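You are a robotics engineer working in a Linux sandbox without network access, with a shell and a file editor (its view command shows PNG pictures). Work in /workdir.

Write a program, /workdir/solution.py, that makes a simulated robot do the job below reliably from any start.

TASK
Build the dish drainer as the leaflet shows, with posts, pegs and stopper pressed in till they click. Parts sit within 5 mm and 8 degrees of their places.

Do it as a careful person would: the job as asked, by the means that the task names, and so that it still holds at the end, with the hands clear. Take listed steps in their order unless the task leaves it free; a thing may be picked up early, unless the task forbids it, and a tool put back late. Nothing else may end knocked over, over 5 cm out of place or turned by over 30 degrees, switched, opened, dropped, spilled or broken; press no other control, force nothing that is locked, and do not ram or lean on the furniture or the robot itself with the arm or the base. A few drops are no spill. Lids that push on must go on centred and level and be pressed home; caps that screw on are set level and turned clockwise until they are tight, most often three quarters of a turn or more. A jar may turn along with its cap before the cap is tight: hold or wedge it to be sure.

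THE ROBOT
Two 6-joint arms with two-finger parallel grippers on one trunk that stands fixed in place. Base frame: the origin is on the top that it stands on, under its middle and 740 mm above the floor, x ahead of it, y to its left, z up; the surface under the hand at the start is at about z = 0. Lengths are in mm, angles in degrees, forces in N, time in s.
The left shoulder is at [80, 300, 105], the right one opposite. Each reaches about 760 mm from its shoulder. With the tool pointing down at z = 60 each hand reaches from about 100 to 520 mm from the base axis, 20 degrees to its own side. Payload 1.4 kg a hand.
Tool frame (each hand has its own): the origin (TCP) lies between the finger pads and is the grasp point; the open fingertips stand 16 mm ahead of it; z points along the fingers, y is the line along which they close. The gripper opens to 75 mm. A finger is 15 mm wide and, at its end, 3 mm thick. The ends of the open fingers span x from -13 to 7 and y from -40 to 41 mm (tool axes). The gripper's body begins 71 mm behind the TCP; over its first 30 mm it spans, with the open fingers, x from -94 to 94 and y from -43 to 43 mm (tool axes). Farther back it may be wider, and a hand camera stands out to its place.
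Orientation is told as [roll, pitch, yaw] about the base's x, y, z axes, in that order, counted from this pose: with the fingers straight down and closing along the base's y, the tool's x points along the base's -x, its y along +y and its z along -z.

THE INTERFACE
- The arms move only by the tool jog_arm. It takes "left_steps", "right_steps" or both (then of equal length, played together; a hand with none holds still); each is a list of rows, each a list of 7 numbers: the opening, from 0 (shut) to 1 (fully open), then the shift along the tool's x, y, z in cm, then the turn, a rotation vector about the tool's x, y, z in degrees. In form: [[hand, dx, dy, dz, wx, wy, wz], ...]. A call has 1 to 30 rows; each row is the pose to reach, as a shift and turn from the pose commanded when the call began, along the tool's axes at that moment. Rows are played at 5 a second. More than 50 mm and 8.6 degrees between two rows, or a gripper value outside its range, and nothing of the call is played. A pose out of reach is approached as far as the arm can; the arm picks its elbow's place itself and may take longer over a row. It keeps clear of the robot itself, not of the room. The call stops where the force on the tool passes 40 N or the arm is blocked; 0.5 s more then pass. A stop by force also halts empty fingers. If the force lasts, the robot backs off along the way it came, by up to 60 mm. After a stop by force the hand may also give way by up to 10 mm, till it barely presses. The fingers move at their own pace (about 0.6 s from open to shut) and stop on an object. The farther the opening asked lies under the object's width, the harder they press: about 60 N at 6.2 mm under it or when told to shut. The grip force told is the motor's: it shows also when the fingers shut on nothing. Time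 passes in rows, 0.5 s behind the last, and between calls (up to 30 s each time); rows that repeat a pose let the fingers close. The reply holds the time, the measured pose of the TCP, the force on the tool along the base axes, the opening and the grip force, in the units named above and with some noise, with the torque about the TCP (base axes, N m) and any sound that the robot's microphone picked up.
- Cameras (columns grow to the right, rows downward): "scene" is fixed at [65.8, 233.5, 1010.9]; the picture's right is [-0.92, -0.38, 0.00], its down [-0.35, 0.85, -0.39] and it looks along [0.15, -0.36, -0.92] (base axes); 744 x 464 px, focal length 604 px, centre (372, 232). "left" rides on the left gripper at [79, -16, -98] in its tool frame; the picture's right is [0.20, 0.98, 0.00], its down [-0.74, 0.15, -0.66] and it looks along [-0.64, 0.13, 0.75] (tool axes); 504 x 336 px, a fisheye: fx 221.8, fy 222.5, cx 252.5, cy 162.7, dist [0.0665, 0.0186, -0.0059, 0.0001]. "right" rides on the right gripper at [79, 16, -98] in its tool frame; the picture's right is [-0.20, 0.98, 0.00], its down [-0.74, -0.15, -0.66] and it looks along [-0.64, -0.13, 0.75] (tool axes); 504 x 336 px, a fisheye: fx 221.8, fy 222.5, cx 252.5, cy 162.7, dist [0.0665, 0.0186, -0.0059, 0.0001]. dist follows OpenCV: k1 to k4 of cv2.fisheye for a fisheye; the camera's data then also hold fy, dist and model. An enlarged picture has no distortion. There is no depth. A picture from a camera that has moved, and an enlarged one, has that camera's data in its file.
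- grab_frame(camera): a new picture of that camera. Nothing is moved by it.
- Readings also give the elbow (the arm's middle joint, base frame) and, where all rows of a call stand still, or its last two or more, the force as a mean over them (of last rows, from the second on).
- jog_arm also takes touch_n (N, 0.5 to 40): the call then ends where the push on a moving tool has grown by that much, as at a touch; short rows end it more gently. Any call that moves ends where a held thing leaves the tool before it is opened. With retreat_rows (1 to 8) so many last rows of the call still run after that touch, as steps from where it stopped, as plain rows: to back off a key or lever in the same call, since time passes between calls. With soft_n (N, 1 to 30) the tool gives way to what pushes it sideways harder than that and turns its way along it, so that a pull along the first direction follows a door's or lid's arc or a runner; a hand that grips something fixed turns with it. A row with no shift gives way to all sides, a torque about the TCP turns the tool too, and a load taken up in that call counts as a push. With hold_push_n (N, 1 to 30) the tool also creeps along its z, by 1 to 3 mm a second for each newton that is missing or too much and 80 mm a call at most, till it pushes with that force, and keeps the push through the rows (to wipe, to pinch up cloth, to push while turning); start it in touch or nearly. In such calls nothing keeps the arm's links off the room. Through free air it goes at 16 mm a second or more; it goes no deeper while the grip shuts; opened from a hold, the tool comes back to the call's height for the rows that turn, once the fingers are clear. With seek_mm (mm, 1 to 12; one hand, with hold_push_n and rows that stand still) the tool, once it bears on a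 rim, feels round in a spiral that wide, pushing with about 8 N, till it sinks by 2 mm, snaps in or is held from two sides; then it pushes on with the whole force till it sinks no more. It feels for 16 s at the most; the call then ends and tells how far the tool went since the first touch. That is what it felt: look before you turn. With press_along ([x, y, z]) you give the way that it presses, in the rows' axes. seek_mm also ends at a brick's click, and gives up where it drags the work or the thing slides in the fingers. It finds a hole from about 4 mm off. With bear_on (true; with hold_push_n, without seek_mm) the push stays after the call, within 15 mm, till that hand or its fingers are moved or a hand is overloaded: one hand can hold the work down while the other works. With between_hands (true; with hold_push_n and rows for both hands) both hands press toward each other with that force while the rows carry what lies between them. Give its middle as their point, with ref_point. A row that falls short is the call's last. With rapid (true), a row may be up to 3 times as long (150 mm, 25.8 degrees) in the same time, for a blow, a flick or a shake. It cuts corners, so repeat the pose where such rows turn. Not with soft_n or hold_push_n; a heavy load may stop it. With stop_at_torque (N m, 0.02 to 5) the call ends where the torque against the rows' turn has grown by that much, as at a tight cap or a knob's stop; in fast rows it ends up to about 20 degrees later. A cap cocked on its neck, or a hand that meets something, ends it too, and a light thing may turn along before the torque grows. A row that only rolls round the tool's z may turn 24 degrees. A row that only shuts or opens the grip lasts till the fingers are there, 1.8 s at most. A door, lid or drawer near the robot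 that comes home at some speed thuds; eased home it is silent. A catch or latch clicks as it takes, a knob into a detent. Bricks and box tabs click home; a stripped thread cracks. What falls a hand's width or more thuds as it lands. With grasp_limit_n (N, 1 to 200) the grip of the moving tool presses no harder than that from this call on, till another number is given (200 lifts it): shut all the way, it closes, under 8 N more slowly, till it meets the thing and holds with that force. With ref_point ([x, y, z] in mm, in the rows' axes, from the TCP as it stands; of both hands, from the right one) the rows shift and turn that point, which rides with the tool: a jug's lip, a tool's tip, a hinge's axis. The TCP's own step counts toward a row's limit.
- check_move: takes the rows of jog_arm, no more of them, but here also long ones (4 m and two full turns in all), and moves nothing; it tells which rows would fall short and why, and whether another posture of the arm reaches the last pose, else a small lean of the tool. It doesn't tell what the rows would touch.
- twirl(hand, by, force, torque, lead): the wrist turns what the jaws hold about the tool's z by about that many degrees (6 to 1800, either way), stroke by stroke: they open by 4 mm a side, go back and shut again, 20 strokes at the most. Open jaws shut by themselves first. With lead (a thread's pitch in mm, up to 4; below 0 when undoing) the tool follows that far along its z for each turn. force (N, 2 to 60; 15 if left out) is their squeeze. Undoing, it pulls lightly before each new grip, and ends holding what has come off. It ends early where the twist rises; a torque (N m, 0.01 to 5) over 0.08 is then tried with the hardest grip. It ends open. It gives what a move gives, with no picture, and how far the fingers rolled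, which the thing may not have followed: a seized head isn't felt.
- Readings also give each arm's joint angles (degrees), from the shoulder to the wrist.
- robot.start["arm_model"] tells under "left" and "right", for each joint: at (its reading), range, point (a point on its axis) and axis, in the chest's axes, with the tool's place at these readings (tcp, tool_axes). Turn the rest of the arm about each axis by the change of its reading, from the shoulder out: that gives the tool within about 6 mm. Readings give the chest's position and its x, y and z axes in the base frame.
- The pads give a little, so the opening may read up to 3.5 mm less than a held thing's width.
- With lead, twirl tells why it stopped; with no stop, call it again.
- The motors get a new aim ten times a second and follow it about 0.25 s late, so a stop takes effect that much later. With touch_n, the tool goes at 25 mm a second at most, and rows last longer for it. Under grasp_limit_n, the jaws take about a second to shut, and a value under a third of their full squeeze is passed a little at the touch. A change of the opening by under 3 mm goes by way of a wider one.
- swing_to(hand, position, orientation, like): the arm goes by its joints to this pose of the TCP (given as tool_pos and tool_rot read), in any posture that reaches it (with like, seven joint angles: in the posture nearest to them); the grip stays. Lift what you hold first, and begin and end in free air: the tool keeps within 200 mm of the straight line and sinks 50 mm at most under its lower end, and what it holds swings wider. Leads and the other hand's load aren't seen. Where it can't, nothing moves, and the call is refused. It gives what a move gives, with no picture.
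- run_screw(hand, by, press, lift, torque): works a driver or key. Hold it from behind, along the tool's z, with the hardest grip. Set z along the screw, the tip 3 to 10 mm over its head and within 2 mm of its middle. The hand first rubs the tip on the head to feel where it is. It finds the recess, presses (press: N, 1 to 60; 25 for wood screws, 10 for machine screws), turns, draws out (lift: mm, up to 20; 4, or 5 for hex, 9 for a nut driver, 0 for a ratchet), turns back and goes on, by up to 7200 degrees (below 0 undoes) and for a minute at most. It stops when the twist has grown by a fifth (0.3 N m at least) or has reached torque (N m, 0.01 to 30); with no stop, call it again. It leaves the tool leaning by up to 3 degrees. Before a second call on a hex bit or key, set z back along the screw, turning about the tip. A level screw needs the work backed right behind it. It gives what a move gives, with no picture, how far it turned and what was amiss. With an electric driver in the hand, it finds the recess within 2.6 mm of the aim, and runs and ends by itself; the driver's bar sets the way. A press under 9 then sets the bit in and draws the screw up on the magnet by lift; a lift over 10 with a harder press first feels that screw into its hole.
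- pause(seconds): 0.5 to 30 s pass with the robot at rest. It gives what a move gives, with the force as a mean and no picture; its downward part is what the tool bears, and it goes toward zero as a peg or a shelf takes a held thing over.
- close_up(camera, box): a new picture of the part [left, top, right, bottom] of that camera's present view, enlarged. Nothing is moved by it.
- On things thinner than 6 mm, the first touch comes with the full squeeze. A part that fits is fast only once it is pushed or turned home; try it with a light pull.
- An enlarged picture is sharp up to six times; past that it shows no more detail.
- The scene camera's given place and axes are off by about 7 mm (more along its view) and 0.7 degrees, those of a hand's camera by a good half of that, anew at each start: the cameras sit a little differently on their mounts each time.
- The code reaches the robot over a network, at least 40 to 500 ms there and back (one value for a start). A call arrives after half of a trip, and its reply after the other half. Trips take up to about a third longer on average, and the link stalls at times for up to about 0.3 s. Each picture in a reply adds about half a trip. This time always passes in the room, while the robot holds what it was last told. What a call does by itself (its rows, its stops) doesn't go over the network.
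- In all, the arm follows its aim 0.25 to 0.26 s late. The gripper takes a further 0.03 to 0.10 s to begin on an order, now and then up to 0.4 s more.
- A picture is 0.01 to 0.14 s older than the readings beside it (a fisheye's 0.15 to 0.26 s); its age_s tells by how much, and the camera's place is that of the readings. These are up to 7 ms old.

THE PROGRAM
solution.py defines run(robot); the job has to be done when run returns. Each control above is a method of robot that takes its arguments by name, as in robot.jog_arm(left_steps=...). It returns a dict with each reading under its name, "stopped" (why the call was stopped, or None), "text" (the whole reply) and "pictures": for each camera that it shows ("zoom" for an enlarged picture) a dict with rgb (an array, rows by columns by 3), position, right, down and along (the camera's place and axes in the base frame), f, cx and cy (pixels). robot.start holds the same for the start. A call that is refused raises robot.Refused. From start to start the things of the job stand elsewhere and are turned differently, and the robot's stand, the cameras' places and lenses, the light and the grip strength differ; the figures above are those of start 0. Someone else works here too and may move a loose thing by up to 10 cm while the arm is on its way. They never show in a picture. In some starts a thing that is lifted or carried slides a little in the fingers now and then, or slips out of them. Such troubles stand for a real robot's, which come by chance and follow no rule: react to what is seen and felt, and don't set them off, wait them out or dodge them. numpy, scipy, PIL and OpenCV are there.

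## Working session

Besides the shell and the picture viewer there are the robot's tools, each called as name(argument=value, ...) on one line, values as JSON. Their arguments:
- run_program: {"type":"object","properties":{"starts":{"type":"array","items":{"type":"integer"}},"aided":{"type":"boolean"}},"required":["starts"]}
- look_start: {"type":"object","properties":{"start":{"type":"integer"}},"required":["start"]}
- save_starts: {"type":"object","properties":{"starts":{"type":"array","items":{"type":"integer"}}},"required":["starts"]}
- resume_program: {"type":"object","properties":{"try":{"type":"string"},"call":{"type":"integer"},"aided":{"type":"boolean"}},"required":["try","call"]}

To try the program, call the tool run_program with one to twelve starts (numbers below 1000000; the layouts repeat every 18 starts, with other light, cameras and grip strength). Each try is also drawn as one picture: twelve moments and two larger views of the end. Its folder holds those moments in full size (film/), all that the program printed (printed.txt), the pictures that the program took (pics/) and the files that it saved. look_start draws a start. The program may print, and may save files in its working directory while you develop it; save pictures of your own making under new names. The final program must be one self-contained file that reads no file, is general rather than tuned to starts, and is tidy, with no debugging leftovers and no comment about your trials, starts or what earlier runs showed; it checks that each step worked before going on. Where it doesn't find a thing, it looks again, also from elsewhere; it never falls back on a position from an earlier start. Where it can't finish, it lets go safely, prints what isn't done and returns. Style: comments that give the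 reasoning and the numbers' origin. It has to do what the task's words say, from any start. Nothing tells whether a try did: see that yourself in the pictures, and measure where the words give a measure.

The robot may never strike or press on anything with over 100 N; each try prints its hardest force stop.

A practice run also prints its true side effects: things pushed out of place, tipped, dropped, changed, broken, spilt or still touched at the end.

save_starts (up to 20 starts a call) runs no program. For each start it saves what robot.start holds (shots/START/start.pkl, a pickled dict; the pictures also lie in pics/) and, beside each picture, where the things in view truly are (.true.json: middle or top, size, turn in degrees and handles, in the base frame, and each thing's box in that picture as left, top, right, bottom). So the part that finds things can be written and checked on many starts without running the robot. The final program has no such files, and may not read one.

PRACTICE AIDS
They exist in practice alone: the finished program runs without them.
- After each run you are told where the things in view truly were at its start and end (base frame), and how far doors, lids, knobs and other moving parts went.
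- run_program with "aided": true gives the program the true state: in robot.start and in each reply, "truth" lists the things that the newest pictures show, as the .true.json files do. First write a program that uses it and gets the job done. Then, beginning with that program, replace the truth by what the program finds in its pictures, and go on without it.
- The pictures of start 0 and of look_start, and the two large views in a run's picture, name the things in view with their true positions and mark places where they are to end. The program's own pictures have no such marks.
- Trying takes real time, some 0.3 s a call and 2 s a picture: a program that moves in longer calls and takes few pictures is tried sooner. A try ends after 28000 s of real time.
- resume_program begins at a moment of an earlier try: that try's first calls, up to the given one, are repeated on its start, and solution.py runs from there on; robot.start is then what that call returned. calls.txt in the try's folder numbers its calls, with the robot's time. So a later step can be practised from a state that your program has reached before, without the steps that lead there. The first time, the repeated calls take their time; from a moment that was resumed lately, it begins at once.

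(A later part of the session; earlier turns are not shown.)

```bash
cd /workdir && cat tmp/t6.py; echo ------; cat tmp/t7.py; echo -----; cat tmp/z3.py; echo ----; cat tmp/pre.py
```

```text
exec(open('/workdir/tmp/pre.py').read())
log=lambda *a:None
import time
L=pickle.load(open('/workdir/tmp/layouts.pkl','rb'))
def job_of(i):
    job=Job(types.SimpleNamespace(start=start(i))); w=job.world; l=L[i]
    for t,T in zip(w.things,l['things']):
        if T is not None: t.put(None,T,spread(1,.2))
    st=w.all('stopper')[0]
    if not st.known: st.put(None,flat(*{12:(467,233),16:(150,-265),1:(200,100),2:(150,-60),5:(100,-230),6:(150,-200)}[i]),spread(1,.2))
    w.wall_rays=w.rays_to([(100,l['wall'],0),(500,l['wall'],0)]); x0=280 if i in(3,4,5,17) else 316; w.jar_rays=w.rays_to([np.array([x0+86*k,l['wall']+790,105]) for k in range(3)])
    return job
def setq(arm,q):
    arm.q=arm.reading_for(q); arm.lever=arm.levers(arm.q)
if __name__=='__main__':
  for i in map(int,sys.argv[1:]) if sys.argv[1:] else range(18):
    job=job_of(i); w=job.world; out=[]; t0=time.time(); slow=0
    for kind,S in SEATS:
        t1=time.time()
        try:
            pl=job.choose(kind,S,[]); p=pl.part; arm=pl.arm; lean=math.degrees(math.acos(min(1,-pl.grasp.G[2,2])))
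            s='%s%s%.0f/%.0f'%(kind[:2],arm.name[0].upper(),lean,pl.cost)
            p.put(arm,inv(pl.grasp.G),GRIPPED); arm.held=p; arm.opening=pl.grasp.width
            c,turns=rate_putting(w,arm,p,S,[pl.grasp],3.0)
            if np.isfinite(c[0]):
                setq(arm,angles(arm.base,raised(w.tray.pose()@S@turns[0],DEPTH[kind]+HOVER)@pl.grasp.G))
                hand=job.hands[arm.name]; ins=Insertion(job,hand,S@turns[0]); own=arm.camera.pose()[:3,3]
                v=vantage(w,w.other(arm),ins.watched()[0],1,280.0,own)
                if v is None:
                    v=vantage(w,w.other(arm),ins.watched()[0],1,420.0,own); s+='(far)' if v else '(NOVIEW)'
            else: s+='(HO)'
            arm.held=None; arm.opening=75
            out.append(s)
        except Trouble as e: p=[p for p in w.all(kind) if not p.home][0]; out.append(kind[:2]+'-----')
        p.put(w.tray,S,IN_HOLE[kind]); p.home=True; slow=max(slow,time.time()-t1)
    print(i,' '.join(out),round(time.time()-t0),round(slow,1),flush=True)
------
import sys
args=sys.argv[1:]; __name__='x'
exec(open('/workdir/tmp/t6.py').read().replace("if __name__=='__main__'","if False"))
np.set_printoptions(precision=1,suppress=True,linewidth=200)
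out=[]
def log(*a):
    if 'route' in a[0]: out.append(a[1:])
for i in map(int,args):
    job=job_of(i); w=job.world
    for a in w.arms.values(): setq(a,np.radians([25*a.side,-14,92,92,0,0]))
    for kind,S in SEATS:
        pl=job.choose(kind,S,[]); p=pl.part; arm=pl.arm; out.clear(); t0=time.time()
        op=pl.opening(w); arm.opening=op
        o=w.other(arm); setq(o,np.radians([45*o.side if o.side>0 else -20,-45,90,92,0,0]))
        q=angles(arm.base,pl.at(pl.back)); r1=Room(w,arm).route(arm.true_angles(),q,op,arm.load())
        T=raised(pl.at(),lift_of(p)); setq(arm,angles(arm.base,T))
        p.put(arm,inv(pl.grasp.G),GRIPPED); arm.held=p; arm.opening=pl.grasp.width
        c,turns=rate_putting(w,arm,p,S,[pl.grasp],3.0)
        q=angles(arm.base,raised(w.tray.pose()@S@turns[0],DEPTH[kind]+HOVER)@pl.grasp.G)
        r2=Room(w,arm).route(arm.true_angles(),q,arm.opening,arm.load()) if np.isfinite(c[0]) else 0
        if r2: setq(arm,angles(arm.base,w.tray.pose()@S@turns[0]@pl.grasp.G@pose((0,0,-pl.back))))
        arm.held=None; p.put(w.tray,S,IN_HOLE[kind]); p.home=True
        print(i,kind,arm.name,round(op-pl.grasp.width),r1 is not None,r2 is not None,round(time.time()-t0,1),' | '.join(' '.join(map(str,o)) for o in out),flush=True)
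-----
exec(open('/workdir/tmp/pre.py').read())
rows=[]
for f in sorted(glob.glob('/workdir/runs/0[23]*/rec.pkl')):
    try: rec=pickle.load(open(f,'rb'))
    except Exception: continue
    for n,k,a,r,t in rec:
        for h,side in (('left',1),('right',-1)):
            if k!='jog_arm' or h+'_steps' not in a or 'hold_push_n' in a: continue
            T=read_pose(r,h); c=apply(T,(84,-side*16,-102)); F=np.array(r[h+'_ft_force']); M=np.array(r[h+'_wrist_torque'])*1000
            d=c-BASES[h]
            if c[2]<75 or (c[2]<110 and np.hypot(*d[:2])<170): rows.append((np.hypot(*d[:2]),f.split('/')[3],n,h,np.round(d),np.round(F),round(np.linalg.norm(M)),r[h+'_tool_pos'],r[h+'_joint angles']))
rows.sort(key=lambda r:r[0])
for r in rows:
    if r[0]<150 and r[4][2]<95: print(*r[1:])
print('lowest'); 
for r in sorted(rows,key=lambda r:r[4][2])[:12]: print(*r[1:])
----
import glob
exec(''.join(open(f).read() for f in sorted(glob.glob('/workdir/src/*.py')))+open('/workdir/tmp/dev.py').read())
def truth(i):
    seen={}
    for c in ['scene','left','right']:
        for t in json.load(open(f'/workdir/shots/{i}/pics/000_{c}.true.json'))['things']: seen[(t['name'],tuple(t['centre']))]=t
    return list(seen.values())
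def start(i): return pickle.load(open(f'/workdir/shots/{i}/start.pkl','rb'))
import types
_mod = types.ModuleType('sol'); sys.modules['sol'] = _mod
for _k, _v in list(globals().items()):
    if isinstance(_v, type) and _v.__module__ == __name__: _v.__module__ = 'sol'; setattr(_mod, _k, _v)
class U(pickle.Unpickler):
    def persistent_load(self, k): return None if k == 'robot' else SHAPES[k]
def undump(path): return U(open(path, 'rb')).load()
def shot_of(run,no):
    d=glob.glob('/workdir/runs/%s*'%run)[0]
    w,name,pic,gain,aim=undump(d+'/st/shot%04d.pkl'%no)
    if pic['rgb'].ndim<3: pic['rgb']=cv2.imdecode(pic['rgb'],1)
    w.belief.P=w.belief.P.astype(float)+1e-9*np.eye(len(w.belief.P))*np.diag(w.belief.P)
    if 'jars' in w.__dict__:
        w.jar_rays=w.rays_to(w.__dict__.pop('jars')); y=w.__dict__.pop('wall'); w.wall_rays=w.rays_to([(100,y,0),(500,y,0)]) if y else []
    for t in w.things: t.__dict__.setdefault('given_up',False); t.__dict__.setdefault('home',False); t.__dict__.setdefault('leads',[]); t.__dict__.setdefault('shots',[])
    s=Shot(w,name,pic); 
    if np.abs(aim-np.eye(4)).max()>1e-9:
        fake=types.SimpleNamespace(view=types.SimpleNamespace(gain=gain,given=s.view.given@inv(aim))); s=Shot(w,name,pic,fake)
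    s.no=no
    return w,s
def keep(*a): pass
def show(*a): pass
def mark(*a): pass
def brief(t): return t
```

```bash
cd /workdir && cat src/e_world.py
```

```text
# ---------------------------------------------------------------- what is known
# The joints' readings are off by degrees and the cameras by millimetres, while the holes leave
# about 2 mm. So one Kalman filter holds all unknowns (each arm's errors, the cameras' mounts,
# every thing's pose), and each picture corrects them together.

class Belief:
    def __init__(self):
        self.x, self.P = np.zeros(0), np.zeros((0, 0))

    def add(self, cov, mean=0.0):
        """New unknowns; returns their indices."""
        own = len(self.x) + np.arange(len(cov))
        self.x, self.P = np.r_[self.x, mean + np.zeros(len(cov))], block_diag(self.P, cov)
        return own

    def fade(self, own, keep, cov):
        """Keeps a share of what is known about these unknowns and adds doubt."""
        self.x[own] *= keep
        self.P[own] *= np.reshape(keep, (-1, 1))
        self.P[:, own] *= keep
        self.P[np.ix_(own, own)] += cov

    def slope(self, model, used, x):
        """The pose that `model` gives for x, and how it moves with each of the unknowns used."""
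        T, J = model(x), np.zeros((6, len(x)))
        for i in used:
            y = x.copy()
            y[i] += 1e-5
            J[:, i] = twist(T, model(y)) / 1e-5
        return T, J

    def update(self, model, used, fit):
        """Takes in a fit of the pose that `model` predicts; iterated, as first guesses are far off."""
        # Lens and shape models are good to about 0.15 mm and 0.05 degrees, however many edges match.
        thin = np.linalg.inv(np.eye(6) + fit.info @ spread(0.15, 0.05))
        info, pull, x = thin @ fit.info, thin @ fit.pull, self.x
        for _ in range(4):
            T, J = self.slope(model, used, x)
            gain = self.P @ J.T @ np.linalg.inv(np.eye(6) + info @ J @ self.P @ J.T)
            last, x = x, self.x + gain @ (pull - info @ (twist(fit.T, T) + J @ (self.x - x)))
            if np.abs(J @ (x - last) * [1, 1, 1, 200, 200, 200]).max() < 1.0:
                break
        P = self.P - gain @ info @ J @ self.P
        self.x, self.P = x, (P + P.T) / 2


class Thing:
    """Sits at `local` in its parent's frame (the base frame without one), nudged by six unknowns."""

    def __init__(self, belief, kind, parent=None, local=None, cov=np.eye(6)):
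        self.belief, self.kind = belief, kind
        self.own = belief.add(cov)
        self.parent, self.local = parent, local
        self.hint = 0.0, None  # while it is sought: how likely a place is, and the place
        self.last = None       # its pose when it was lost; from then on it may lie in any way
        self.leads, self.shots = [], []  # the poses in which it may lie, and the pictures that suggest them
        self.home = False      # it sits in its seat and needs nothing more
        self.given_up = False  # a whole search didn't find it

    def put(self, parent, local, cov):
        self.parent, self.local = parent, local
        self.belief.fade(self.own, 0.0, 0.0)
        self.loosen(cov)

    def loosen(self, cov):
        """Adds doubt. A round part's spin can't be seen and doesn't matter, so it is held still."""
        free = np.r_[np.ones(5), self.kind not in PLUGGED]
        self.belief.fade(self.own, 1.0, cov * np.outer(free, free))

    def lose(self):
        self.last = self.pose()
        self.hint, self.leads, self.shots = (0.1, self.middle(self.last) * [1, 1, 0]), [], []
        self.parent, self.local, self.home = None, None, False

    def middle(self, T):
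        return apply(T, np.vstack(self.shape.pieces)).mean(0)

    @property
    def shape(self):
        state = 'sunk ' if isinstance(self.parent, Thing) else ''
        if self.parent is None and self.known:
            state = 'laid ' if self.local[2, 2] > 0.7 else 'rolled ' if self.local[2, 1] > 0.7 else ''
        return SHAPES.get(state + self.kind, SHAPES[self.kind])

    @property
    def astray(self):
        return self.last is not None and self.kind in FALLEN

    @property
    def known(self):
        return self.local is not None and (not isinstance(self.parent, Thing) or self.parent.known)

    def relative(self, x=None):
        return nudged(self.local, (self.belief.x if x is None else x)[self.own])

    def pose(self, x=None):
        return self.relative(x) if self.parent is None else self.parent.pose(x) @ self.relative(x)

    def unknowns(self):
        return self.own if self.parent is None else np.r_[self.own, self.parent.unknowns()]


def level(cov, T):
    """A covariance meant for an upright thing, for one that lies as T."""
    return moved_to(cov, pose(R=T[:3, :3].T))


class Arm:
    """An arm's readings and its errors. True angles = read angles + offset + sag + play + slack."""

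    # Degrees, as hand pictures of the tray show them. Sag is per 100 mm of the hand's lever; play
    # counts against the last motion; slack is what is left over and changes with every move.
    OFFSET = [1.0, 1.0, 1.2, 2.0, 2.0, 2.0]
    SAG, SAG_DOUBT = [0, 0.05, 0.05, 0.8, 0.9, 0.2], [0.01, 0.15, 0.25, 0.4, 0.4, 0.3]
    PLAY, PLAY_DOUBT = [-0.13, 0, 0, -0.03, -0.08, -0.05], [0.06, 0.03, 0.03, 0.05, 0.05, 0.04]
    SLACK = [0.08, 0.04, 0.04, 0.07, 0.07, 0.09]

    def __init__(self, belief, name, start):
        self.belief, self.name, self.base = belief, name, BASES[name]
        self.side = np.sign(self.base[1])
        doubts = np.radians(self.OFFSET + self.SAG_DOUBT + self.PLAY_DOUBT + self.SLACK)
        self.own = belief.add(np.diag(doubts ** 2), np.radians([0] * 6 + self.SAG + self.PLAY + [0] * 6))
        self.way = np.zeros(6)  # -1 to 1: on which side each joint's play is taken up
        self.read = read_pose(start, name)
        self.q = angles(self.base, self.read)
        self.lever = self.levers(self.q)
        self.opening = start[name + '_grip_width']
        mount = inv(self.read) @ View.placed(start['pictures'][name])
        self.camera = Thing(belief, 'camera', self, mount, spread(3.0, 0.4))
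        self.held = None

    def levers(self, q):
        frames = links(self.base, q)
        weight_at = frames[6][..., :3, 3] - 120 * frames[6][..., :3, 2]
        return np.stack([np.cross(F[..., :3, axis], weight_at - F[..., :3, 3])[..., 2]
                         for F, (_, axis) in zip(frames, CHAIN)], -1) / -100

    def error(self, lever, way, x=None):
        offset, sag, play, slack = (self.belief.x if x is None else x)[self.own].reshape(4, 6)
        return offset + sag * lever + play * way + slack

    def true_angles(self, x=None):
        return self.q + self.error(self.lever, self.way, x)

    def reading_for(self, q, way=0.0):
        """What the joints read when they truly stand at q."""
        return q - self.error(self.levers(q - self.belief.x[self.own[:6]]), way)

    def pose(self, x=None):
        return links(self.base, self.true_angles(x))[6]

    def unknowns(self):
        return self.own

    def pass_through(self, q):
        travel = np.degrees(np.abs(q - self.q))
        self.way = np.clip(self.way + np.degrees(q - self.q) / 0.15, -1, 1)
        keep = np.exp(-travel / 3)
        self.belief.fade(self.own[18:], keep, np.diag(np.radians(self.SLACK) ** 2 * (1 - keep ** 2)))
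        # The offsets themselves differ a little from posture to posture.
        self.belief.fade(self.own[:6], 1.0, np.diag(np.radians(0.06) ** 2 * travel / 60))
        self.q = q

    def set_slack(self, degrees):
        """Starts the slack anew: wide while a touch may bend the arm, narrow afterwards."""
        self.belief.fade(self.own[18:], 0.0, np.diag(np.radians(degrees) ** 2))

    def absorb(self, read):
        self.read = read
        self.pass_through(angles(self.base, read))
        self.lever = self.levers(self.q)

    def balls(self, q, opening):
        """The hand's balls and the links' balls at true angles q."""
        frames = links(self.base, q)
        hand = carried(frames[6], np.vstack([finger_balls(opening), palm_balls(opening, self.side)]))
        return hand, np.concatenate([carried(frames[k], b) for k, b in LINK_BALLS.items()], -2)

    def load(self):
        """The held part's balls in the tool's frame."""
        return carried(self.held.relative(), part_balls(self.held.kind)) if self.held else np.zeros((0, 4))

    def bulk(self, q, loaded=True):
        """The whole arm as a few big balls."""
        frames, half = links(self.base, q), self.opening / 2
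        hand = [palm_balls(self.opening, self.side), [(-3, 0, 0, half + 16), (-15, 0, -32, half + 28)]]
        return np.concatenate([carried(frames[6], np.vstack(hand + [self.load()] * loaded))]
                              + [carried(frames[k], b) for k, b in LINK_BALLS.items()], -2)


class Shot:
    """A picture, its camera, and where the robot itself is in the way. Good until that camera moves."""

    def __init__(self, world, name, pic, whole=None):
        self.name, self.pic, self.view = name, pic, View(pic, whole and whole.view.gain)
        self.arm = world.arms.get(name)
        self.camera = self.arm.camera if self.arm else world.scene
        self.aim = inv(whole.view.given) @ self.view.given if whole else np.eye(4)
        mask = np.zeros((self.view.h, self.view.w), np.uint8)
        back = inv(self.pose())
        for arm in world.arms.values():
            hand, limbs = arm.balls(arm.true_angles(), arm.opening)
            if arm is self.arm:
                fingers = Shape('black', finger_pieces(arm.opening) + [block(48, 75, -100, -62, at=(-42, 0))])
                for _, _, uv in silhouettes(self.view, fingers, back @ arm.pose()):
                    cv2.fillPoly(mask, [uv], 1, shift=4)
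                    cv2.polylines(mask, [uv], True, 1, int(self.view.f[0] / 60), shift=4)
            balls = carried(back, limbs[:6] if arm is self.arm else np.vstack([hand, limbs]))
            balls = balls[balls[:, 2] > balls[:, 3]]
            far = balls[:, 2] if self.view.dist is None else np.linalg.norm(balls[:, :3], axis=1)
            radii = self.view.f[0] * (balls[:, 3] + 4) / far
            for uv, r in zip(np.clip(self.view.project(balls[:, :3]), -4000, 4000), radii):
                cv2.circle(mask, (int(uv[0]), int(uv[1])), int(r + 1), 1, -1)
        self.blocked = mask > 0

    def fill_from(self, earlier):
        """Fills in what the arms hide now from an earlier picture of the same fixed camera."""
        now, then = (np.minimum(cv2.distanceTransform((~s.blocked).astype(np.uint8), cv2.DIST_L2, 3), 30)
                     for s in (self, earlier))
        both = (now >= 30) & (then >= 30)
        old = earlier.view.rgb * self.view.rgb[both].mean(0) / earlier.view.rgb[both].mean(0)
        share = cv2.blur((then > now).astype(np.float32), (5, 5))[..., None]
        rgb = np.clip(share * old + (1 - share) * self.view.rgb, 0, 255).astype(np.uint8)
        self.view, self.blocked = View({**self.pic, 'rgb': rgb}), self.blocked & earlier.blocked
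        return self

    def frozen(self):
        """A copy that stays good after the camera has moved."""
        kept = copy.copy(self)
        kept.camera = Thing(Belief(), 'camera', None, self.camera.pose())
        return kept

    def pose(self, x=None):
        return self.camera.pose(x) @ self.aim

    def pixels(self, points):
        return self.view.project(apply(inv(self.pose()), points))

    def shows(self, points):
        """Which points lie in the picture, with no arm in front."""
        uv = self.pixels(points)
        ahead = apply(inv(self.pose()), points)[..., 2] > 10
        px = np.clip(uv, 0, [self.view.w - 1, self.view.h - 1]).astype(int)
        return ahead & self.view.inside(uv) & ~self.blocked[px[..., 1], px[..., 0]]

    def on_level(self, uv, z):
        """Where the rays through these pixels meet the height z."""
        C = self.pose()
        d = self.view.rays(uv) @ C[:3, :3].T
        return C[:3, 3] + d * ((z - C[2, 3]) / np.minimum(d[..., 2:], -0.05))


KIT = {'tray': 1, 'leaflet': 1, 'holder': 1, 'rack': 1, 'long rail': 2, 'short rail': 2, 'cup': 2, 'stopper': 1,
       'hoop': 6, 'post': 4, 'peg': 2}


class World:
    def __init__(self, start):
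        self.belief = Belief()
        self.arms = {name: Arm(self.belief, name, start) for name in BASES}
        self.scene = Thing(self.belief, 'camera', None, View.placed(start['pictures']['scene']), spread((6, 6, 9), 0.7))
        self.things = [Thing(self.belief, kind) for kind, count in KIT.items() for _ in range(count)]
        self.tray, self.leaflet, self.holder, self.rack = self.things[:4]
        for part, place in zip(self.all('post') + self.all('peg'), HOLDER_PLACES[1:]):
            part.put(self.holder, place, IN_HOLE[part.kind])
        for part, place in zip(self.all('hoop'), RACK_PLACES):
            part.put(self.rack, place, IN_HOLE[part.kind])
        # The jars and the wall are kept as rays of the scene camera, so that they follow its corrections.
        self.jar_rays, self.wall_rays = [], []

    def rays_to(self, points):
        return list(apply(inv(self.scene.pose()), np.reshape(points, (-1, 3))))

    def on_rays(self, rays, z):
        C = self.scene.pose()
        return [C[:3, 3] + d * (z - C[2, 3]) / d[2] for d in np.reshape(rays, (-1, 3)) @ C[:3, :3].T]

    @property
    def jars(self):
        return self.on_rays(self.jar_rays, JAR_LID)

    @property
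    def wall(self):
        """Two points on the foot of the wall that bounds the table on the right, if it was seen."""
        return self.on_rays(self.wall_rays, 0.0)

    def right_edge(self):
        return np.mean(self.wall, 0)[1] if self.wall else -740.0

    def all(self, kind):
        return [t for t in self.things if t.kind == kind]

    def known(self):
        return [t for t in self.things if t.known]

    def loose(self):
        """The things that stand on the table by themselves, or are to be sought there."""
        return [t for t in self.things if t.parent is None]

    def standing_in(self, thing):
        return [t for t in self.things if t.parent is thing]

    def other(self, arm):
        return next(a for a in self.arms.values() if a is not arm)

    def free_places(self, part):
        """The places in the tray, the rack or the holder that fit this part and are empty."""
        places = [(self.tray, seat) for kind, seat in SEATS if kind == part.kind]
        places += [(self.rack, seat) for seat in RACK_PLACES if part.kind == 'hoop']
        places += [(self.holder, seat) for seat in HOLDER_PLACES if part.kind in PLUGGED]
        return [(board, seat) for board, seat in places if board.known and self.occupant(board, seat) is None]

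    def occupant(self, board, seat):
        return next((t for t in self.standing_in(board) if gap(t.local, seat)[0] < 1), None)

    def done(self, seat):
        part = self.occupant(self.tray, seat)
        return part is not None and part.home

    def left_edge(self):
        """Where the neighbouring kit begins."""
        return min([jar[1] for jar in self.jars] + [570]) + 30

    def absorb(self, reply):
        for name, arm in self.arms.items():
            arm.absorb(read_pose(reply, name))
            arm.opening = reply[name + '_grip_width']

    def doubt(self, arm, q, thing):
        """By how many mm the thing's place would be unsure, seen from the hand in posture q."""
        lever = arm.levers(q)
        reading = q - arm.error(lever, 0.0)
        _, J = self.belief.slope(lambda x: inv(links(arm.base, reading + arm.error(lever, 0.0, x))[6]) @ thing.pose(x),
                                 np.union1d(arm.own, thing.unknowns()), self.belief.x)
        return math.sqrt(np.trace(J[:3] @ self.belief.P @ J[:3].T))

    def hiding(self, shot, T, size, but=()):
        """Silhouettes of the things that may hide or border something of that size at camera-frame pose T."""
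        back, layers = inv(shot.pose()), []
        for other in self.known():
            S = back @ other.pose()
            apart = math.acos(min(float(unit(S[:3, 3]) @ unit(T[:3, 3])), 1.0))
            reach = size / np.linalg.norm(T[:3, 3]) + extent(other.shape) / np.linalg.norm(S[:3, 3])
            if other not in but and other.kind != 'leaflet' and apart < reach:
                layers.append((other.shape.colour, silhouettes(shot.view, other.shape, S)))
        return layers

    def match(self, shot, thing, extra=0.0, along=(), cov=None):
        """Fits a thing, and the things `along` with it, near where it is believed to be."""
        prior = inv(shot.pose()) @ thing.pose()
        body = Body(thing.shape, *[(t.shape, inv(thing.pose()) @ t.pose()) for t in along])
        others = self.hiding(shot, prior, extent(thing.shape), [thing, *along])
        if cov is None:
            _, J = self.belief.slope(*self.model(shot, thing), self.belief.x)
            cov = J @ self.belief.P @ J.T + spread(0.2, 0.1) + extra
        return locate(shot.view, body, prior, cov, others, shot.blocked)

    @staticmethod
    def model(shot, thing):
        return (lambda x: inv(shot.pose(x)) @ thing.pose(x)), np.union1d(shot.camera.unknowns(), thing.unknowns())

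    def accept(self, shot, thing, fit):
        self.belief.update(*self.model(shot, thing), fit)

    def calibrate(self, shot):
        """The fingers' outline tells how the camera sits on the hand."""
        arm = shot.arm
        prior, J = self.belief.slope(*self.model(shot, arm), self.belief.x)
        below = np.zeros_like(shot.blocked)
        below[int(0.68 * shot.view.h):] = True  # there the fingers merge with the gripper's body
        fit = locate(shot.view, Body(Shape('black', finger_pieces(arm.opening))), prior,
                     J @ self.belief.P @ J.T, (), below)
        if fit.share > 0.5:
            self.accept(shot, arm, fit)
        return fit


def extent(shape):
    return max(float(np.linalg.norm(piece, axis=1).max()) for piece in shape.pieces)
```

```bash
cd /workdir && cat src/h_hand.py; ls shots/1/pics; ls runs | tail -30
```

```text
# ---------------------------------------------------------------- moving a hand

class Trouble(Exception):
    """A step didn't work; the text says why."""


class DeadEnd(Trouble):
    """Trying again would end in the same way."""


class Hand:
    """Drives one arm to true poses, making up for its errors and for the friction in its joints."""

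    RUN_UP = np.radians([0.5, 0.35, 0.5, 0.8, 0.9, 1.2])  # more than each joint's friction and play

    def __init__(self, robot, world, name):
        self.robot, self.world, self.name, self.arm = robot, world, name, world.arms[name]
        self.command = self.arm.read   # rows count from the commanded pose, so it is kept track of
        self.grip, self.grasp = 75.0, None
        # A joint comes to rest short of its command by bias + way * band; both are learnt on the way.
        self.way, self.bias = np.zeros(6), np.zeros(6)
        self.band = np.radians([0.12, 0.2, 0.25, 0.4, 0.38, 0.6])
        self.reply, self.clicks = robot.start, 0

    def call(self, control, **args):
        try:
            self.reply = getattr(self.robot, control)(**args)
        except self.robot.Refused as why:
            raise Trouble(str(why)) from why
        self.world.absorb(self.reply)
        self.clicks += 'snap' in self.reply['text'] or 'click' in self.reply['text']
        return self.reply

    def force(self):
        return np.array(self.reply[self.name + '_ft_force'])

    def play(self, poses, **options):
        """Plays commanded poses as rows; returns why the robot stopped, or None."""
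        for k in range(0, len(poses), 30):
            steps = [inv(self.command) @ T for T in poses[k:k + 30]]
            rows = [[self.grip / 75, *(D[:3, 3] / 10), *np.degrees(rotvec(D))] for D in steps]
            reply = self.call('jog_arm', **{self.name + '_steps': np.array(rows).tolist()}, **options)
            stopped = reply['stopped'] or ('out of reach' if 'out of reach' in reply['text'] else None)
            self.command = poses[k + len(steps) - 1]
            if stopped and not options:
                log('  STOP', brief(reply['text']))  # dbg
                self.anchor()
            self.check_load()
            if stopped:
                return stopped
        return None

    def check_load(self):
        """Shut fingers that have lost their part close all the way."""
        part = self.arm.held
        if part and self.grip == 0 and self.arm.opening < self.grasp.width / 4:
            self.arm.held = None
            part.lose()
            raise Trouble('the %s slipped out of the fingers' % part.kind)

    def anchor(self):
        """After a push or a stop the commanded pose is unknown; a swing on the spot sets it anew."""
        T = self.arm.read
        try:
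            self.call('swing_to', hand=self.name, position=T[:3, 3].tolist(),
                      orientation=Rotation.from_matrix(T[:3, :3] @ DOWN).as_euler('xyz', degrees=True).tolist(),
                      like=list(self.reply[self.name + '_joint angles']))
        except Trouble:  # refused; after a stop the command is the reading anyway
            log('  swing refused')  # dbg
            pass
        self.command = T

    def follow(self, path, rest=4):
        """Goes through true postures, one a row, and comes to rest at the last."""
        arm, poses, goals = self.arm, [], []
        last, moved = arm.true_angles(), np.zeros(6, bool)
        for q in path:
            going = np.abs(q - last) > math.radians(0.03)
            self.way, last, moved = np.where(going, np.sign(q - last), self.way), np.where(going, q, last), moved | going
            goals.append(arm.reading_for(q, self.way))
            aim = goals[-1] + self.bias + self.way * self.band
            T = links(arm.base, aim)[6]
            before = poses[-1] if poses else self.command
            shift, turn = gap(before, T)
            n = int(max(shift / 45, turn / 8)) + 1  # a row may be 50 mm and 8.6 degrees
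            poses += [blend(before, T, (k + 1) / n) for k in range(n)]
        if len(goals) > 2:
            arm.pass_through(goals[len(goals) // 2])
            arm.pass_through(goals[-1] - self.way * math.radians(0.3) * moved)
        stopped = self.play(poses + poses[-1:] * rest)
        if stopped:
            raise Trouble(stopped)
        lag = goals[-1] - arm.q
        if rest >= 4: log('   lag', np.degrees(lag), self.way * moved, 'band', np.degrees(self.band), 'bias', np.degrees(self.bias), self.force())  # dbg
        if rest >= 4 and np.abs(lag).max() > math.radians(2.5):  # friction makes for 1 degree at the most
            raise Trouble('something holds the %s arm back' % self.name)
        if rest >= 4 and np.linalg.norm(self.force()) < 5:  # in touch, the lag tells nothing about friction
            surprise = np.clip(lag, -0.01, 0.01) * moved
            self.bias += 0.35 * surprise
            self.band = np.clip(self.band + 0.2 * self.way * surprise, 0.0005, 0.025)

    def straight(self, A, B, step):
        """True postures along the straight line from A to B, both included."""
        shift, turn = gap(A, B)
        n = int(max(shift, 3 * turn) / step) + 1
        path = angles(self.arm.base, np.array([blend(A, B, k / n) for k in range(n + 1)]))
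        if leeway(self.arm.reading_for(path[1:])).min() < -3:
            raise Trouble('out of reach')
        return path

    def line(self, T, step=10.0, rest=4):
        self.follow(self.straight(self.arm.pose(), T, step)[1:], rest)

    def approach(self, A, B, step=8.0):
        """Goes to A and on to B. Friction holds a joint short of its aim, so each gets a run-up from a known side."""
        path = self.straight(A, B, min(step, 0.6 * gap(A, B)[0]))
        travel = path[-1] - path[0]
        way = np.where(travel < -0.25 * self.RUN_UP, -1, 1)
        path[:2] -= np.outer([1, 0.5], way * np.maximum(self.RUN_UP - way * travel, 0))
        self.follow([*self.straight(self.arm.pose(), A, 12)[1:-1], path[0], *path])

    def rise(self, height):
        arm = self.arm
        more = height - arm.pose()[2, 3]
        if more > 0:
            self.follow(Room(self.world, arm).way_up(arm.true_angles(), more, max(self.grip, arm.opening)), rest=0)

    def withdraw(self):
        """Gets up and away from wherever a step has failed."""
        arm = self.arm
        self.anchor()
        try:
            if self.grip == 0 and not arm.held:
                self.fingers(min(arm.opening + 10, 75))
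            if arm.pose()[2, 3] < (180 if arm.held else 140):
                self.line(raised(arm.pose(), 35) if arm.held else arm.pose() @ pose((0, 0, -35)), rest=0)
        except Trouble:  # the part is gone, or the arm is at a limit; it can still rise in some other way
            pass
        self.rise(210 if arm.held else 190)

    def travel(self, goal, rest=4):
        """Moves to the true posture `goal` round all that is in the way, more slowly where it is tight."""
        arm = self.arm
        legs = Room(self.world, arm).route(arm.true_angles(), goal, max(self.grip, arm.opening), arm.load())
        if legs is None:
            raise Trouble('no free way for the %s arm' % self.name)
        path = []
        for q, gaps in legs:
            T = links(arm.base, q)[6]
            pace = np.clip(0.9 * np.array([gaps[max(k - 6, 0):k + 8].min() for k in range(len(q))]), 10, 36)
            rows = [max(d / v, a / 7, 60 * np.abs(b).max() / 8)
                    for (d, a), v, b in zip(map(gap, T, T[1:]), pace, np.diff(q, axis=0))]
            clock = np.r_[0, np.cumsum(rows)]
            ticks = np.linspace(0, clock[-1], int(clock[-1]) + 2)[1:]
            path += list(np.stack([np.interp(ticks, clock, q[:, j]) for j in range(6)], 1))
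            path += path[-1:] * (2 if gaps[-1] < FAR else 0)  # the arm trails its command and would cut the corner
        self.follow(path, rest)

    def downward(self, give=0.0):
        """The true way down, in the axes of the rows; `give` slants it by that share of the wrist's lean."""
        arm = self.arm
        lever = links(arm.base, arm.true_angles())[3][:3, 3] - arm.pose()[:3, 3]
        step = 12 * unit(lever * [give, give, -1] if give else [0, 0, -1])
        lower = arm.reading_for(angles(arm.base, pose(step) @ arm.pose()), arm.way)
        return unit(self.command[:3, :3].T @ (links(arm.base, lower)[6] - arm.read)[:3, 3])

    def sink(self, depth):
        """Goes straight down, or till it touches. It leaves the sideways aim alone, so that no joint has to turn back.

        Much faster than 6 mm a second, the joints trail so unequally that the tool drifts a mm or two towards the robot.
        """
        down = self.downward()
        poses = [self.command @ pose(d * down) for d in np.linspace(0, depth, int(abs(depth) / 1.2) + 2)[1:]]
        if self.play(poses + poses[-1:] * 3, touch_n=12):  # well over what the joints' friction feigns
            self.anchor()

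    def push(self, force, rows, **options):
        """Presses down with that force. Under a hard push a leaning wrist yields outward, which would drag the tray."""
        along = self.downward(0.5 if force > 15 else 0.0)
        self.play([self.command] * rows, hold_push_n=force, press_along=along.tolist(), **options)

    def fingers(self, opening):
        self.grip = opening
        self.play([self.command] * 2)

    def let_go(self):
        self.arm.held = None
        self.fingers(self.grasp.opening)
000_left.json
000_left.png
000_left.true.json
000_right.json
000_right.png
000_right.true.json
000_scene.json
000_scene.png
000_scene.true.json
032_start55
032_start56
032_start58
032_start59
032_start60
032_start61
033_start62
033_start63
033_start64
033_start65
033_start66
033_start67
033_start68
033_start69
033_start70
033_start71
033_start72
033_start73
034_start64
034_start69
034_start73
034_start74
034_start75
034_start76
034_start77
034_start78
034_start79
034_start80
034_start81
034_start82
```

```bash
cd /workdir && python3 -c "
from PIL import Image
im=Image.open('shots/1/pics/000_scene.png'); print(im.size)
im.resize((1488,928),Image.LANCZOS).save('tmp/a.png')"; grep -n "TROUBLE\|PLAN long" runs/034_start73/log.txt | cut -c1-250
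```

```text
(744, 464)
717:[373 1483] PLAN long rail right 4.0 [27.8   0.   19.55] [ 0.57  0.   -0.82] [100.21 -82.92   0.24] [ 0. -0.  1.] 18 
728:[378 1496] TROUBLE something holds the right arm back
730:[384 1509] PLAN long rail right 4.1 [41.7   0.   19.55] [ 0.57  0.   -0.82] [101.06 -80.12   0.47] [ 0. -0.  1.] 18 
755:[395 1540] TROUBLE out of reach
767:[407 1575] PLAN long rail right 4.0 [13.9   0.   19.55] [ 0.57  0.   -0.82] [119.64   3.67   0.  ] [0. 0. 1.] 18 
900:[470 1774] PLAN long rail right 1.3 [13.9  0.  19.9] [ 0.21  0.   -0.98] [196.42 -92.8    0.23] [ 0. -0.  1.] 18 
```

View /workdir/tmp/a.png

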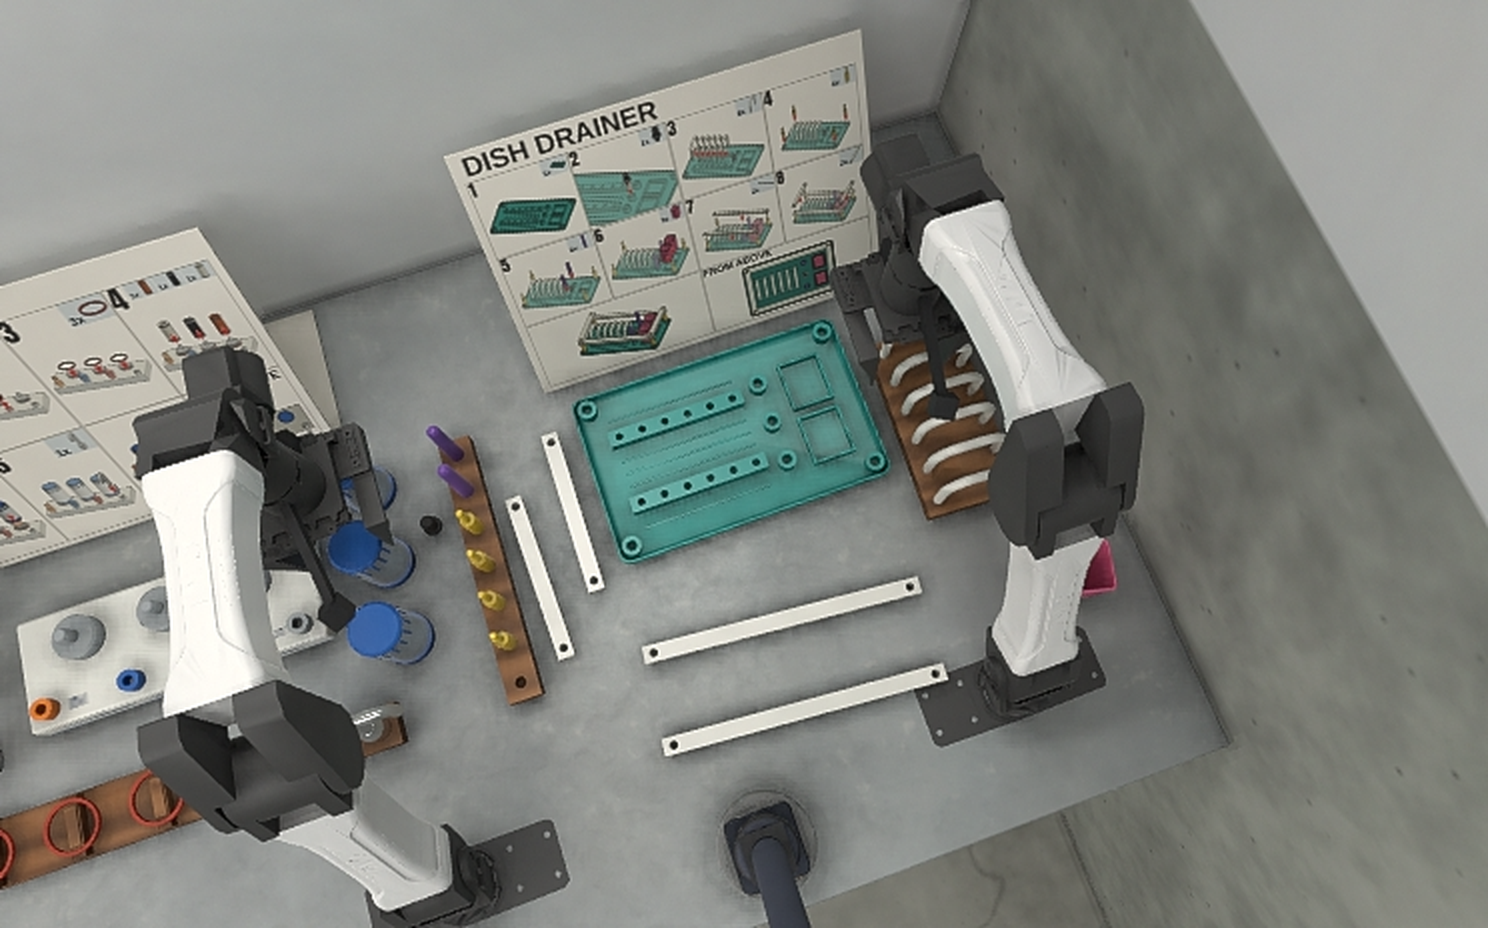

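```bash
cd /workdir && export OMP_NUM_THREADS=1 OPENBLAS_NUM_THREADS=1 && (python3 tmp/t6.py 0 1 2 3 4 5 6 7 8 > /tmp/p_a0.txt & python3 tmp/t6.py 9 10 11 12 13 14 15 16 17 > /tmp/p_a1.txt; wait); cat /tmp/p_a0.txt /tmp/p_a1.txt; sed -n 715,770p runs/034_start73/log.txt | cut -c1-220
```

```text
0 stR10/0 hoR10/1 hoR10/2 hoR10/2 hoR20/2 hoR20/3 hoR18/4 poR28/1 poR28/1 poL20/0 poL20/0 peR42/3 peL35/2 cuR12/1 cuR12/2 loR35/4 loR12/1 shR24/3 shL12/1 14 2.5
1 stR10/0 hoR18/1 hoR10/2 hoR20/3 hoR20/3 hoR20/3 hoR18/4 poR28/1 poR35/2 poL20/0 poL20/0 peR50/5 peL35/2 cuR24/4 cuR35/4 loR35/5 loR12/1 shR12/3 shL35/3 12 1.7
2 stR10/0 hoR20/1 hoR20/2 hoR20/2 hoR20/2 hoR30/3 hoR18/3 poR20/1(far) poR28/1 poR28/1 poL28/1 peR35/3 peR42/3 cuR24/2 cuR0/3 loR15/5(far) loR0/2 shR12/2(far) shR12/1 11 1.6
3 stR10/0(far) hoR10/0 hoR10/1 hoR10/1 hoR20/2 hoR20/2 hoR20/3 poR20/0(far) poR10/0(far) poR10/0 poR20/0 peR20/1(far) peR20/0 cuR12/1(far) cuR35/8(far) loR15/3 loR0/2(NOVIEW) shR12/2(far) shR12/2 12 2.2
4 stR10/0(far) hoR25/1(far) hoR20/1 hoR20/1 hoR20/2 hoR20/2 hoR20/2 poR20/1(NOVIEW) poR28/1(NOVIEW) poR20/1 poR35/2 peR20/1(far) peR28/1 cuR12/1(far) cuR12/2(far) loR15/4 loR15/3(NOVIEW) shR12/2(far) shR12/1 11 1.9
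5 stR20/11 hoR20/1 hoR20/2 hoR20/2 hoR20/2 hoR20/2 hoR20/2 poR20/0(far) poR20/0 poR20/0 poR28/1 peR28/1 peR35/2 cuR12/2 cuR12/5 loR15/4(far) loR0/2 shR12/2(far) shR12/1 14 3.9
6 stR10/0 hoR10/1 hoR20/2 hoR20/2 hoR30/3 hoR25/4 hoR25/4 poR20/0(far) poR10/0(far) poR20/0 poR28/1 peR20/1(far) peR20/1 cuR24/2(far) cuR12/2(far) loR30/6 loR0/3 shR12/2(NOVIEW) shR12/1 11 1.5
7 stR20/1 hoR10/0 hoR10/2 hoR10/2 hoR20/2 hoR20/3 hoR15/3 poR20/1(far) poR20/1 poR20/1 poL20/0 peR28/1 peR28/1 cuR24/2 cuR45/29(HO) loR15/4(far) loR0/2 shR12/2(far) shR12/1 13 1.8
8 stL20/27 hoR20/1 hoR20/2 hoR20/2 hoR20/2 hoR20/3 hoR18/4 poR50/6 poL35/3 poL28/1 poL28/1 peL42/4 peL28/1 cuR12/2 cuR12/5 loR35/4 loR12/1 shR35/4 shL12/1 11 2.0
9 stR10/0 hoR20/1 hoR20/2 hoR10/1 hoR10/1 hoR10/2 hoR20/2 poR20/1(far) poR20/1 poR20/1 poL20/0 peR28/2 peR35/2 cuR0/3(far) cuR0/3 loR30/5(far) loR0/2 shR12/2(far) shR12/1 13 2.0
10 stR10/0 hoR18/1 hoR10/3 hoR18/4 hoR18/4 hoR18/4 hoR18/4 poR35/2 poL35/2 poL20/0 poL20/0 peL35/3 peL28/1 cuR12/2 cuR12/2 loR35/4 loR12/1 shR35/5 shL45/7 12 2.4
11 stR10/0 hoR10/0 hoR10/1 hoR20/2 hoR20/2 hoR30/3 hoR18/3 poR20/1(far) poR20/1(far) poR20/1 poR35/2 peR20/1(far) peR20/1 cuR12/2(far) cuR35/3(far) loR30/7(NOVIEW) loR0/2 shR12/2(far) shR12/2 10 1.1
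12 stL28/17 hoR10/1 hoR10/2 hoR10/2 hoR10/3 hoR20/3 hoR20/3 poR28/1 poL35/2(NOVIEW) poL20/0 poL20/0 peL42/4 peL28/1 cuR12/1 cuR12/3 loR24/2 loR12/1 shR24/4 shL12/1 12 2.2
13 stR10/0 hoR10/0 hoR10/1 hoR20/2 hoR20/2 hoR30/3 hoR18/3 poR20/1(far) poR20/1(far) poR20/0 poR20/1 peR20/1 peR20/1 cuR45/6(far) cuR35/8(far) loR15/4 loR0/2(far) shR12/2(far) shR12/1 10 1.5
14 stR20/1 hoR18/1 hoR20/3 hoR20/3 hoR18/4 hoR18/4 hoR25/5 poR50/11 poR35/2 poL20/0 poL20/0 peL35/2 peL20/1 cuR0/3 cuR0/4 loR35/4 loR12/1 shR35/8 shL12/1 12 2.2
15 stR10/0 hoR30/1 hoR20/2 hoR20/2 hoR20/2 hoR30/3 hoR30/3 poR20/0(far) poR20/0(far) poR20/0 poR20/0 peR20/1(far) peR28/1 cuR12/2(far) cuR12/2(far) loR30/7(NOVIEW) loR0/2 shR24/3(NOVIEW) shR12/2 10 1.2
16 stR10/4 hoR20/1 hoR20/2 hoR20/2 hoR30/3 hoR25/4 hoR25/4 poR20/1(far) poR10/1 poR20/1 poR20/1 peR20/1(far) peR20/1 cuR12/2(far) cuR35/4 loR30/6(far) loR0/2 shR24/3(NOVIEW) shR12/2 10 1.2
17 stR42/8 hoR20/1 hoR20/2 hoR20/2 hoR20/2 hoR20/2 hoR20/2 poR20/1(far) poR20/1 poR20/0 poL20/0 peR28/1 peR28/1 cuR12/1 cuR35/4 loR15/4(far) loR0/2 shR12/2(far) shR12/1 11 2.0
[372 1477]   see right cup 0.66 82 [1.45 0.45 0.54 0.16 0.66 0.14] [ 380.44 -208.12    4.69] True
[372 1477] MARK done 14 cup
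[373 1483] PLAN long rail right 4.0 [27.8   0.   19.55] [ 0.57  0.   -0.82] [100.21 -82.92   0.24] [ 0. -0.  1.] 18 
[374 1485]  near 1.2 12.0
[374 1486]   route 3 0 11.6 [11.58 12.  ] [110.27  44.37] 117 False
[376 1491]    lag [-0.19 -0.23  0.16 -0.28 -0.28 -0.02] [ 1.  1.  1. -1.  1.  1.] band [0.09 0.18 0.18 0.37 0.5  0.49] bias [ 0.03 -0.03 -0.09 -0.06 -0.03  0.  ] [0.7 2.1 1.1]
[377 1493]   see right tray 0.41 125 [ 1.36  1.14  1.02  0.06  0.37 -0.23] [ 413.97 -105.3    -0.69] False
[377 1493]   see right holder 0.5 25 [ 0.3   2.04  4.53  0.4  -0.2   0.06] [363.3  190.77   0.19] False
[377 1493]   see right short rail 0.75 15 [ 0.36  1.92  3.59  0.33 -0.21  0.08] [331.24 140.1   -0.04] True
[377 1493]   see right short rail 0.84 26 [ 0.11 -0.28 -0.23  0.02  0.1  -0.08] [389.01  84.74  -0.33] True
[377 1493]   see right long rail 0.87 193 [ 3.98  0.1   1.46  0.28 -0.46 -0.44] [101.06 -80.12   0.47] True
[377 1493]  pre [-6.38 -0.99  0.96  0.   -1.2   0.55]
[378 1496]    lag [ 0.07  0.59  0.76 -3.31 -0.34  0.23] [ 1.  1.  1. -1.  1.  1.] band [0.05 0.14 0.21 0.43 0.45 0.48] bias [-0.04 -0.11 -0.03 -0.16 -0.13 -0.  ] [ 2.2  1.2 25.7]
[378 1496] TROUBLE something holds the right arm back
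[378 1496] MARK trouble
[384 1509] PLAN long rail right 4.1 [41.7   0.   19.55] [ 0.57  0.   -0.82] [101.06 -80.12   0.47] [ 0. -0.  1.] 18 
[385 1511]  near 1.6 18.8
[385 1511]   route 1 0 18.8 [23.27 18.78] [209.11  44.67] 209 False
[386 1512]    lag [ 0.65  0.17 -0.14 -0.2   0.48  0.42] [ 1.  1.  1. -1.  1.  1.] band [0.05 0.14 0.21 0.43 0.45 0.48] bias [-0.04 -0.11 -0.03 -0.16 -0.13 -0.  ] [-0.5 -1.2  1.5]
[387 1514]   see right tray 0.32 98 [-1.5  -0.56  0.63 -0.    0.19  0.12] [ 412.47 -105.07   -1.06] False
[387 1514]   see right holder 0.61 34 [ 0.19  0.77  1.63  0.16 -0.05  0.  ] [363.25 190.63   0.23] True
[387 1514]   see right long rail 1.0 160 [ 0.24 -0.47  0.28  0.16 -0.31 -0.33] [196.33 -92.85   0.15] True
[387 1514]   see right short rail 0.96 22 [ 0.03 -0.03 -0.03  0.    0.04 -0.02] [331.26 140.09  -0.1 ] True
[387 1514]   see right short rail 0.9 18 [ 0.05 -0.22 -0.32  0.01  0.07 -0.04] [389.04  84.73  -0.41] True
[387 1515]   see right long rail 0.91 204 [ 1.63 -0.11  0.08  0.03 -0.1   0.03] [101.12 -78.97   0.42] True
[387 1515]  pre [-3.64  0.23  0.74  0.09 -0.5   0.03]
[388 1518]    lag [-0.39  0.02 -0.09  0.28 -0.34 -0.37] [ 1.  1.  1. -1.  1.  1.] band [0.16 0.17 0.18 0.47 0.54 0.57] bias [ 0.16 -0.05 -0.08 -0.23  0.04  0.14] [ 0.9 -0.6  0.9]
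[388 1518]  at [ 0.83 -0.99 -0.31 -0.13  0.25 -0.09] [ 0.9 -0.6  0.9]
[389 1519]  shut 17.2 [ 0.98 -1.1  -0.7  -0.2   0.23 -0.17] [ 0.1 -4.5  0.8]
[390 1520]  put cost [1.91]
[390 1520]  near 1.7 16.2
[390 1521]   route 3 0 15.4 [15.44 16.17] [ 44.52 123.92] 163 True
[392 1531]    lag [-0.02  0.71 -1.46  0.5   0.    0.26] [-1.  1.  1.  1. -1. -1.] band [0.08 0.18 0.16 0.41 0.47 0.49] bias [ 0.02 -0.04 -0.11 -0.13 -0.08  0.01] [1.9 1.  2.4]
[393 1532]   see right tray 0.81 81 [ 0.74  0.97  0.05 -0.02  0.   -0.09] [ 412.79 -105.06   -1.16] True
[393 1533]   WIDER long rail 0.54 165
[393 1533]   see right long rail 0.66 195 [ 1.01 -0.48 -2.68 -1.05 -4.51 -0.03] [ 493.11 -103.26  100.49] True
[393 1534]  tips [[0.4, 3.7, 52.3], [1.2, 2.9, 30.1]] 3.53
[395 1539]   see scene tray 1.0 281 [ 0.81  1.77  0.29  0.03  0.15 -0.4 ] [ 414.59 -105.97   -1.04] True
[395 1540]   see scene long rail 0.83 340 [-6.83 -0.27  0.69 -0.12 -0.31 -0.02] [ 494.95 -111.4   100.83] True
[395 1540]  above [[-5.9, 4.1, 53.1], [-5.0, 2.7, 29.6]] 1.02
[395 1540] TROUBLE out of reach
[395 1540] MARK trouble
[401 1557]   see right long rail 0.48 145 [ 0.03 -0.03 -0.17  0.13 -0.    0.08] [ 488.16 -114.02  184.58] True
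[401 1559] SET DOWN True [129.75  48.82  20.02] [ 0.09  0.5  -0.86]
[401 1559]   route 3 0 34.9 [34.94 40.  ] [189.73 264.55] 265 False
[402 1562]   route 1 0 25.7 [40. 40.] [209.67  70.02] 210 True
[403 1566]    lag [-0.07  0.06  0.15 -0.02 -0.17 -0.06] [ 1. -1.  1. -1.  1.  1.] band [0.09 0.29 0.05 0.51 0.47 0.44] bias [ 0.02  0.16 -0.31  0.04 -0.08  0.1 ] [0.6 4.7 1. ]
[404 1568]   see right holder 0.8 99 [ 1.82 -0.33  1.82  0.19 -0.01 -0.31] [363.59 190.52   0.19] True
[404 1568]   see right long rail 1.0 105 [-0.   -0.91  0.09  0.05 -0.03 -0.1 ] [196.55 -92.66   0.23] True
[404 1568]   see right short rail 0.88 42 [ 0.23  0.08  0.34  0.04  0.18 -0.1 ] [331.35 140.3   -0.02] True
[404 1568]   see right short rail 0.93 50 [ 0.08 -0.25 -0.08  0.01  0.11 -0.1 ] [389.1   84.91  -0.43] True
[405 1571]    lag [-0.19 -0.23  0.37  0.38  0.   -0.2 ] [ 1.  1.  1. -1.  1.  1.] band [0.07 0.28 0.08 0.52 0.44 0.43] bias [-0.01  0.18 -0.26  0.04 -0.13  0.08] [ 0.1 -0.3  4.9]
[407 1575] PLAN long rail right 4.0 [13.9   0.   19.55] [ 0.57  0.   -0.82] [119.64   3.67   0.  ] [0. 0. 1.] 18 
[408 1577]  near 4.4 18.8
[408 1577]   route 1 0 18.8 [21.22 18.75] [47.94 44.12] 48 False
[409 1578]    lag [ 0.22 -0.01  0.2  -0.26  0.14 -0.18] [ 1. -1.  1. -1.  1. -1.] band [0.04 0.24 0.15 0.44 0.44 0.39] bias [-0.07  0.1  -0.13  0.17 -0.13  0.01] [ 0.3  2.5 -0.1]
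```

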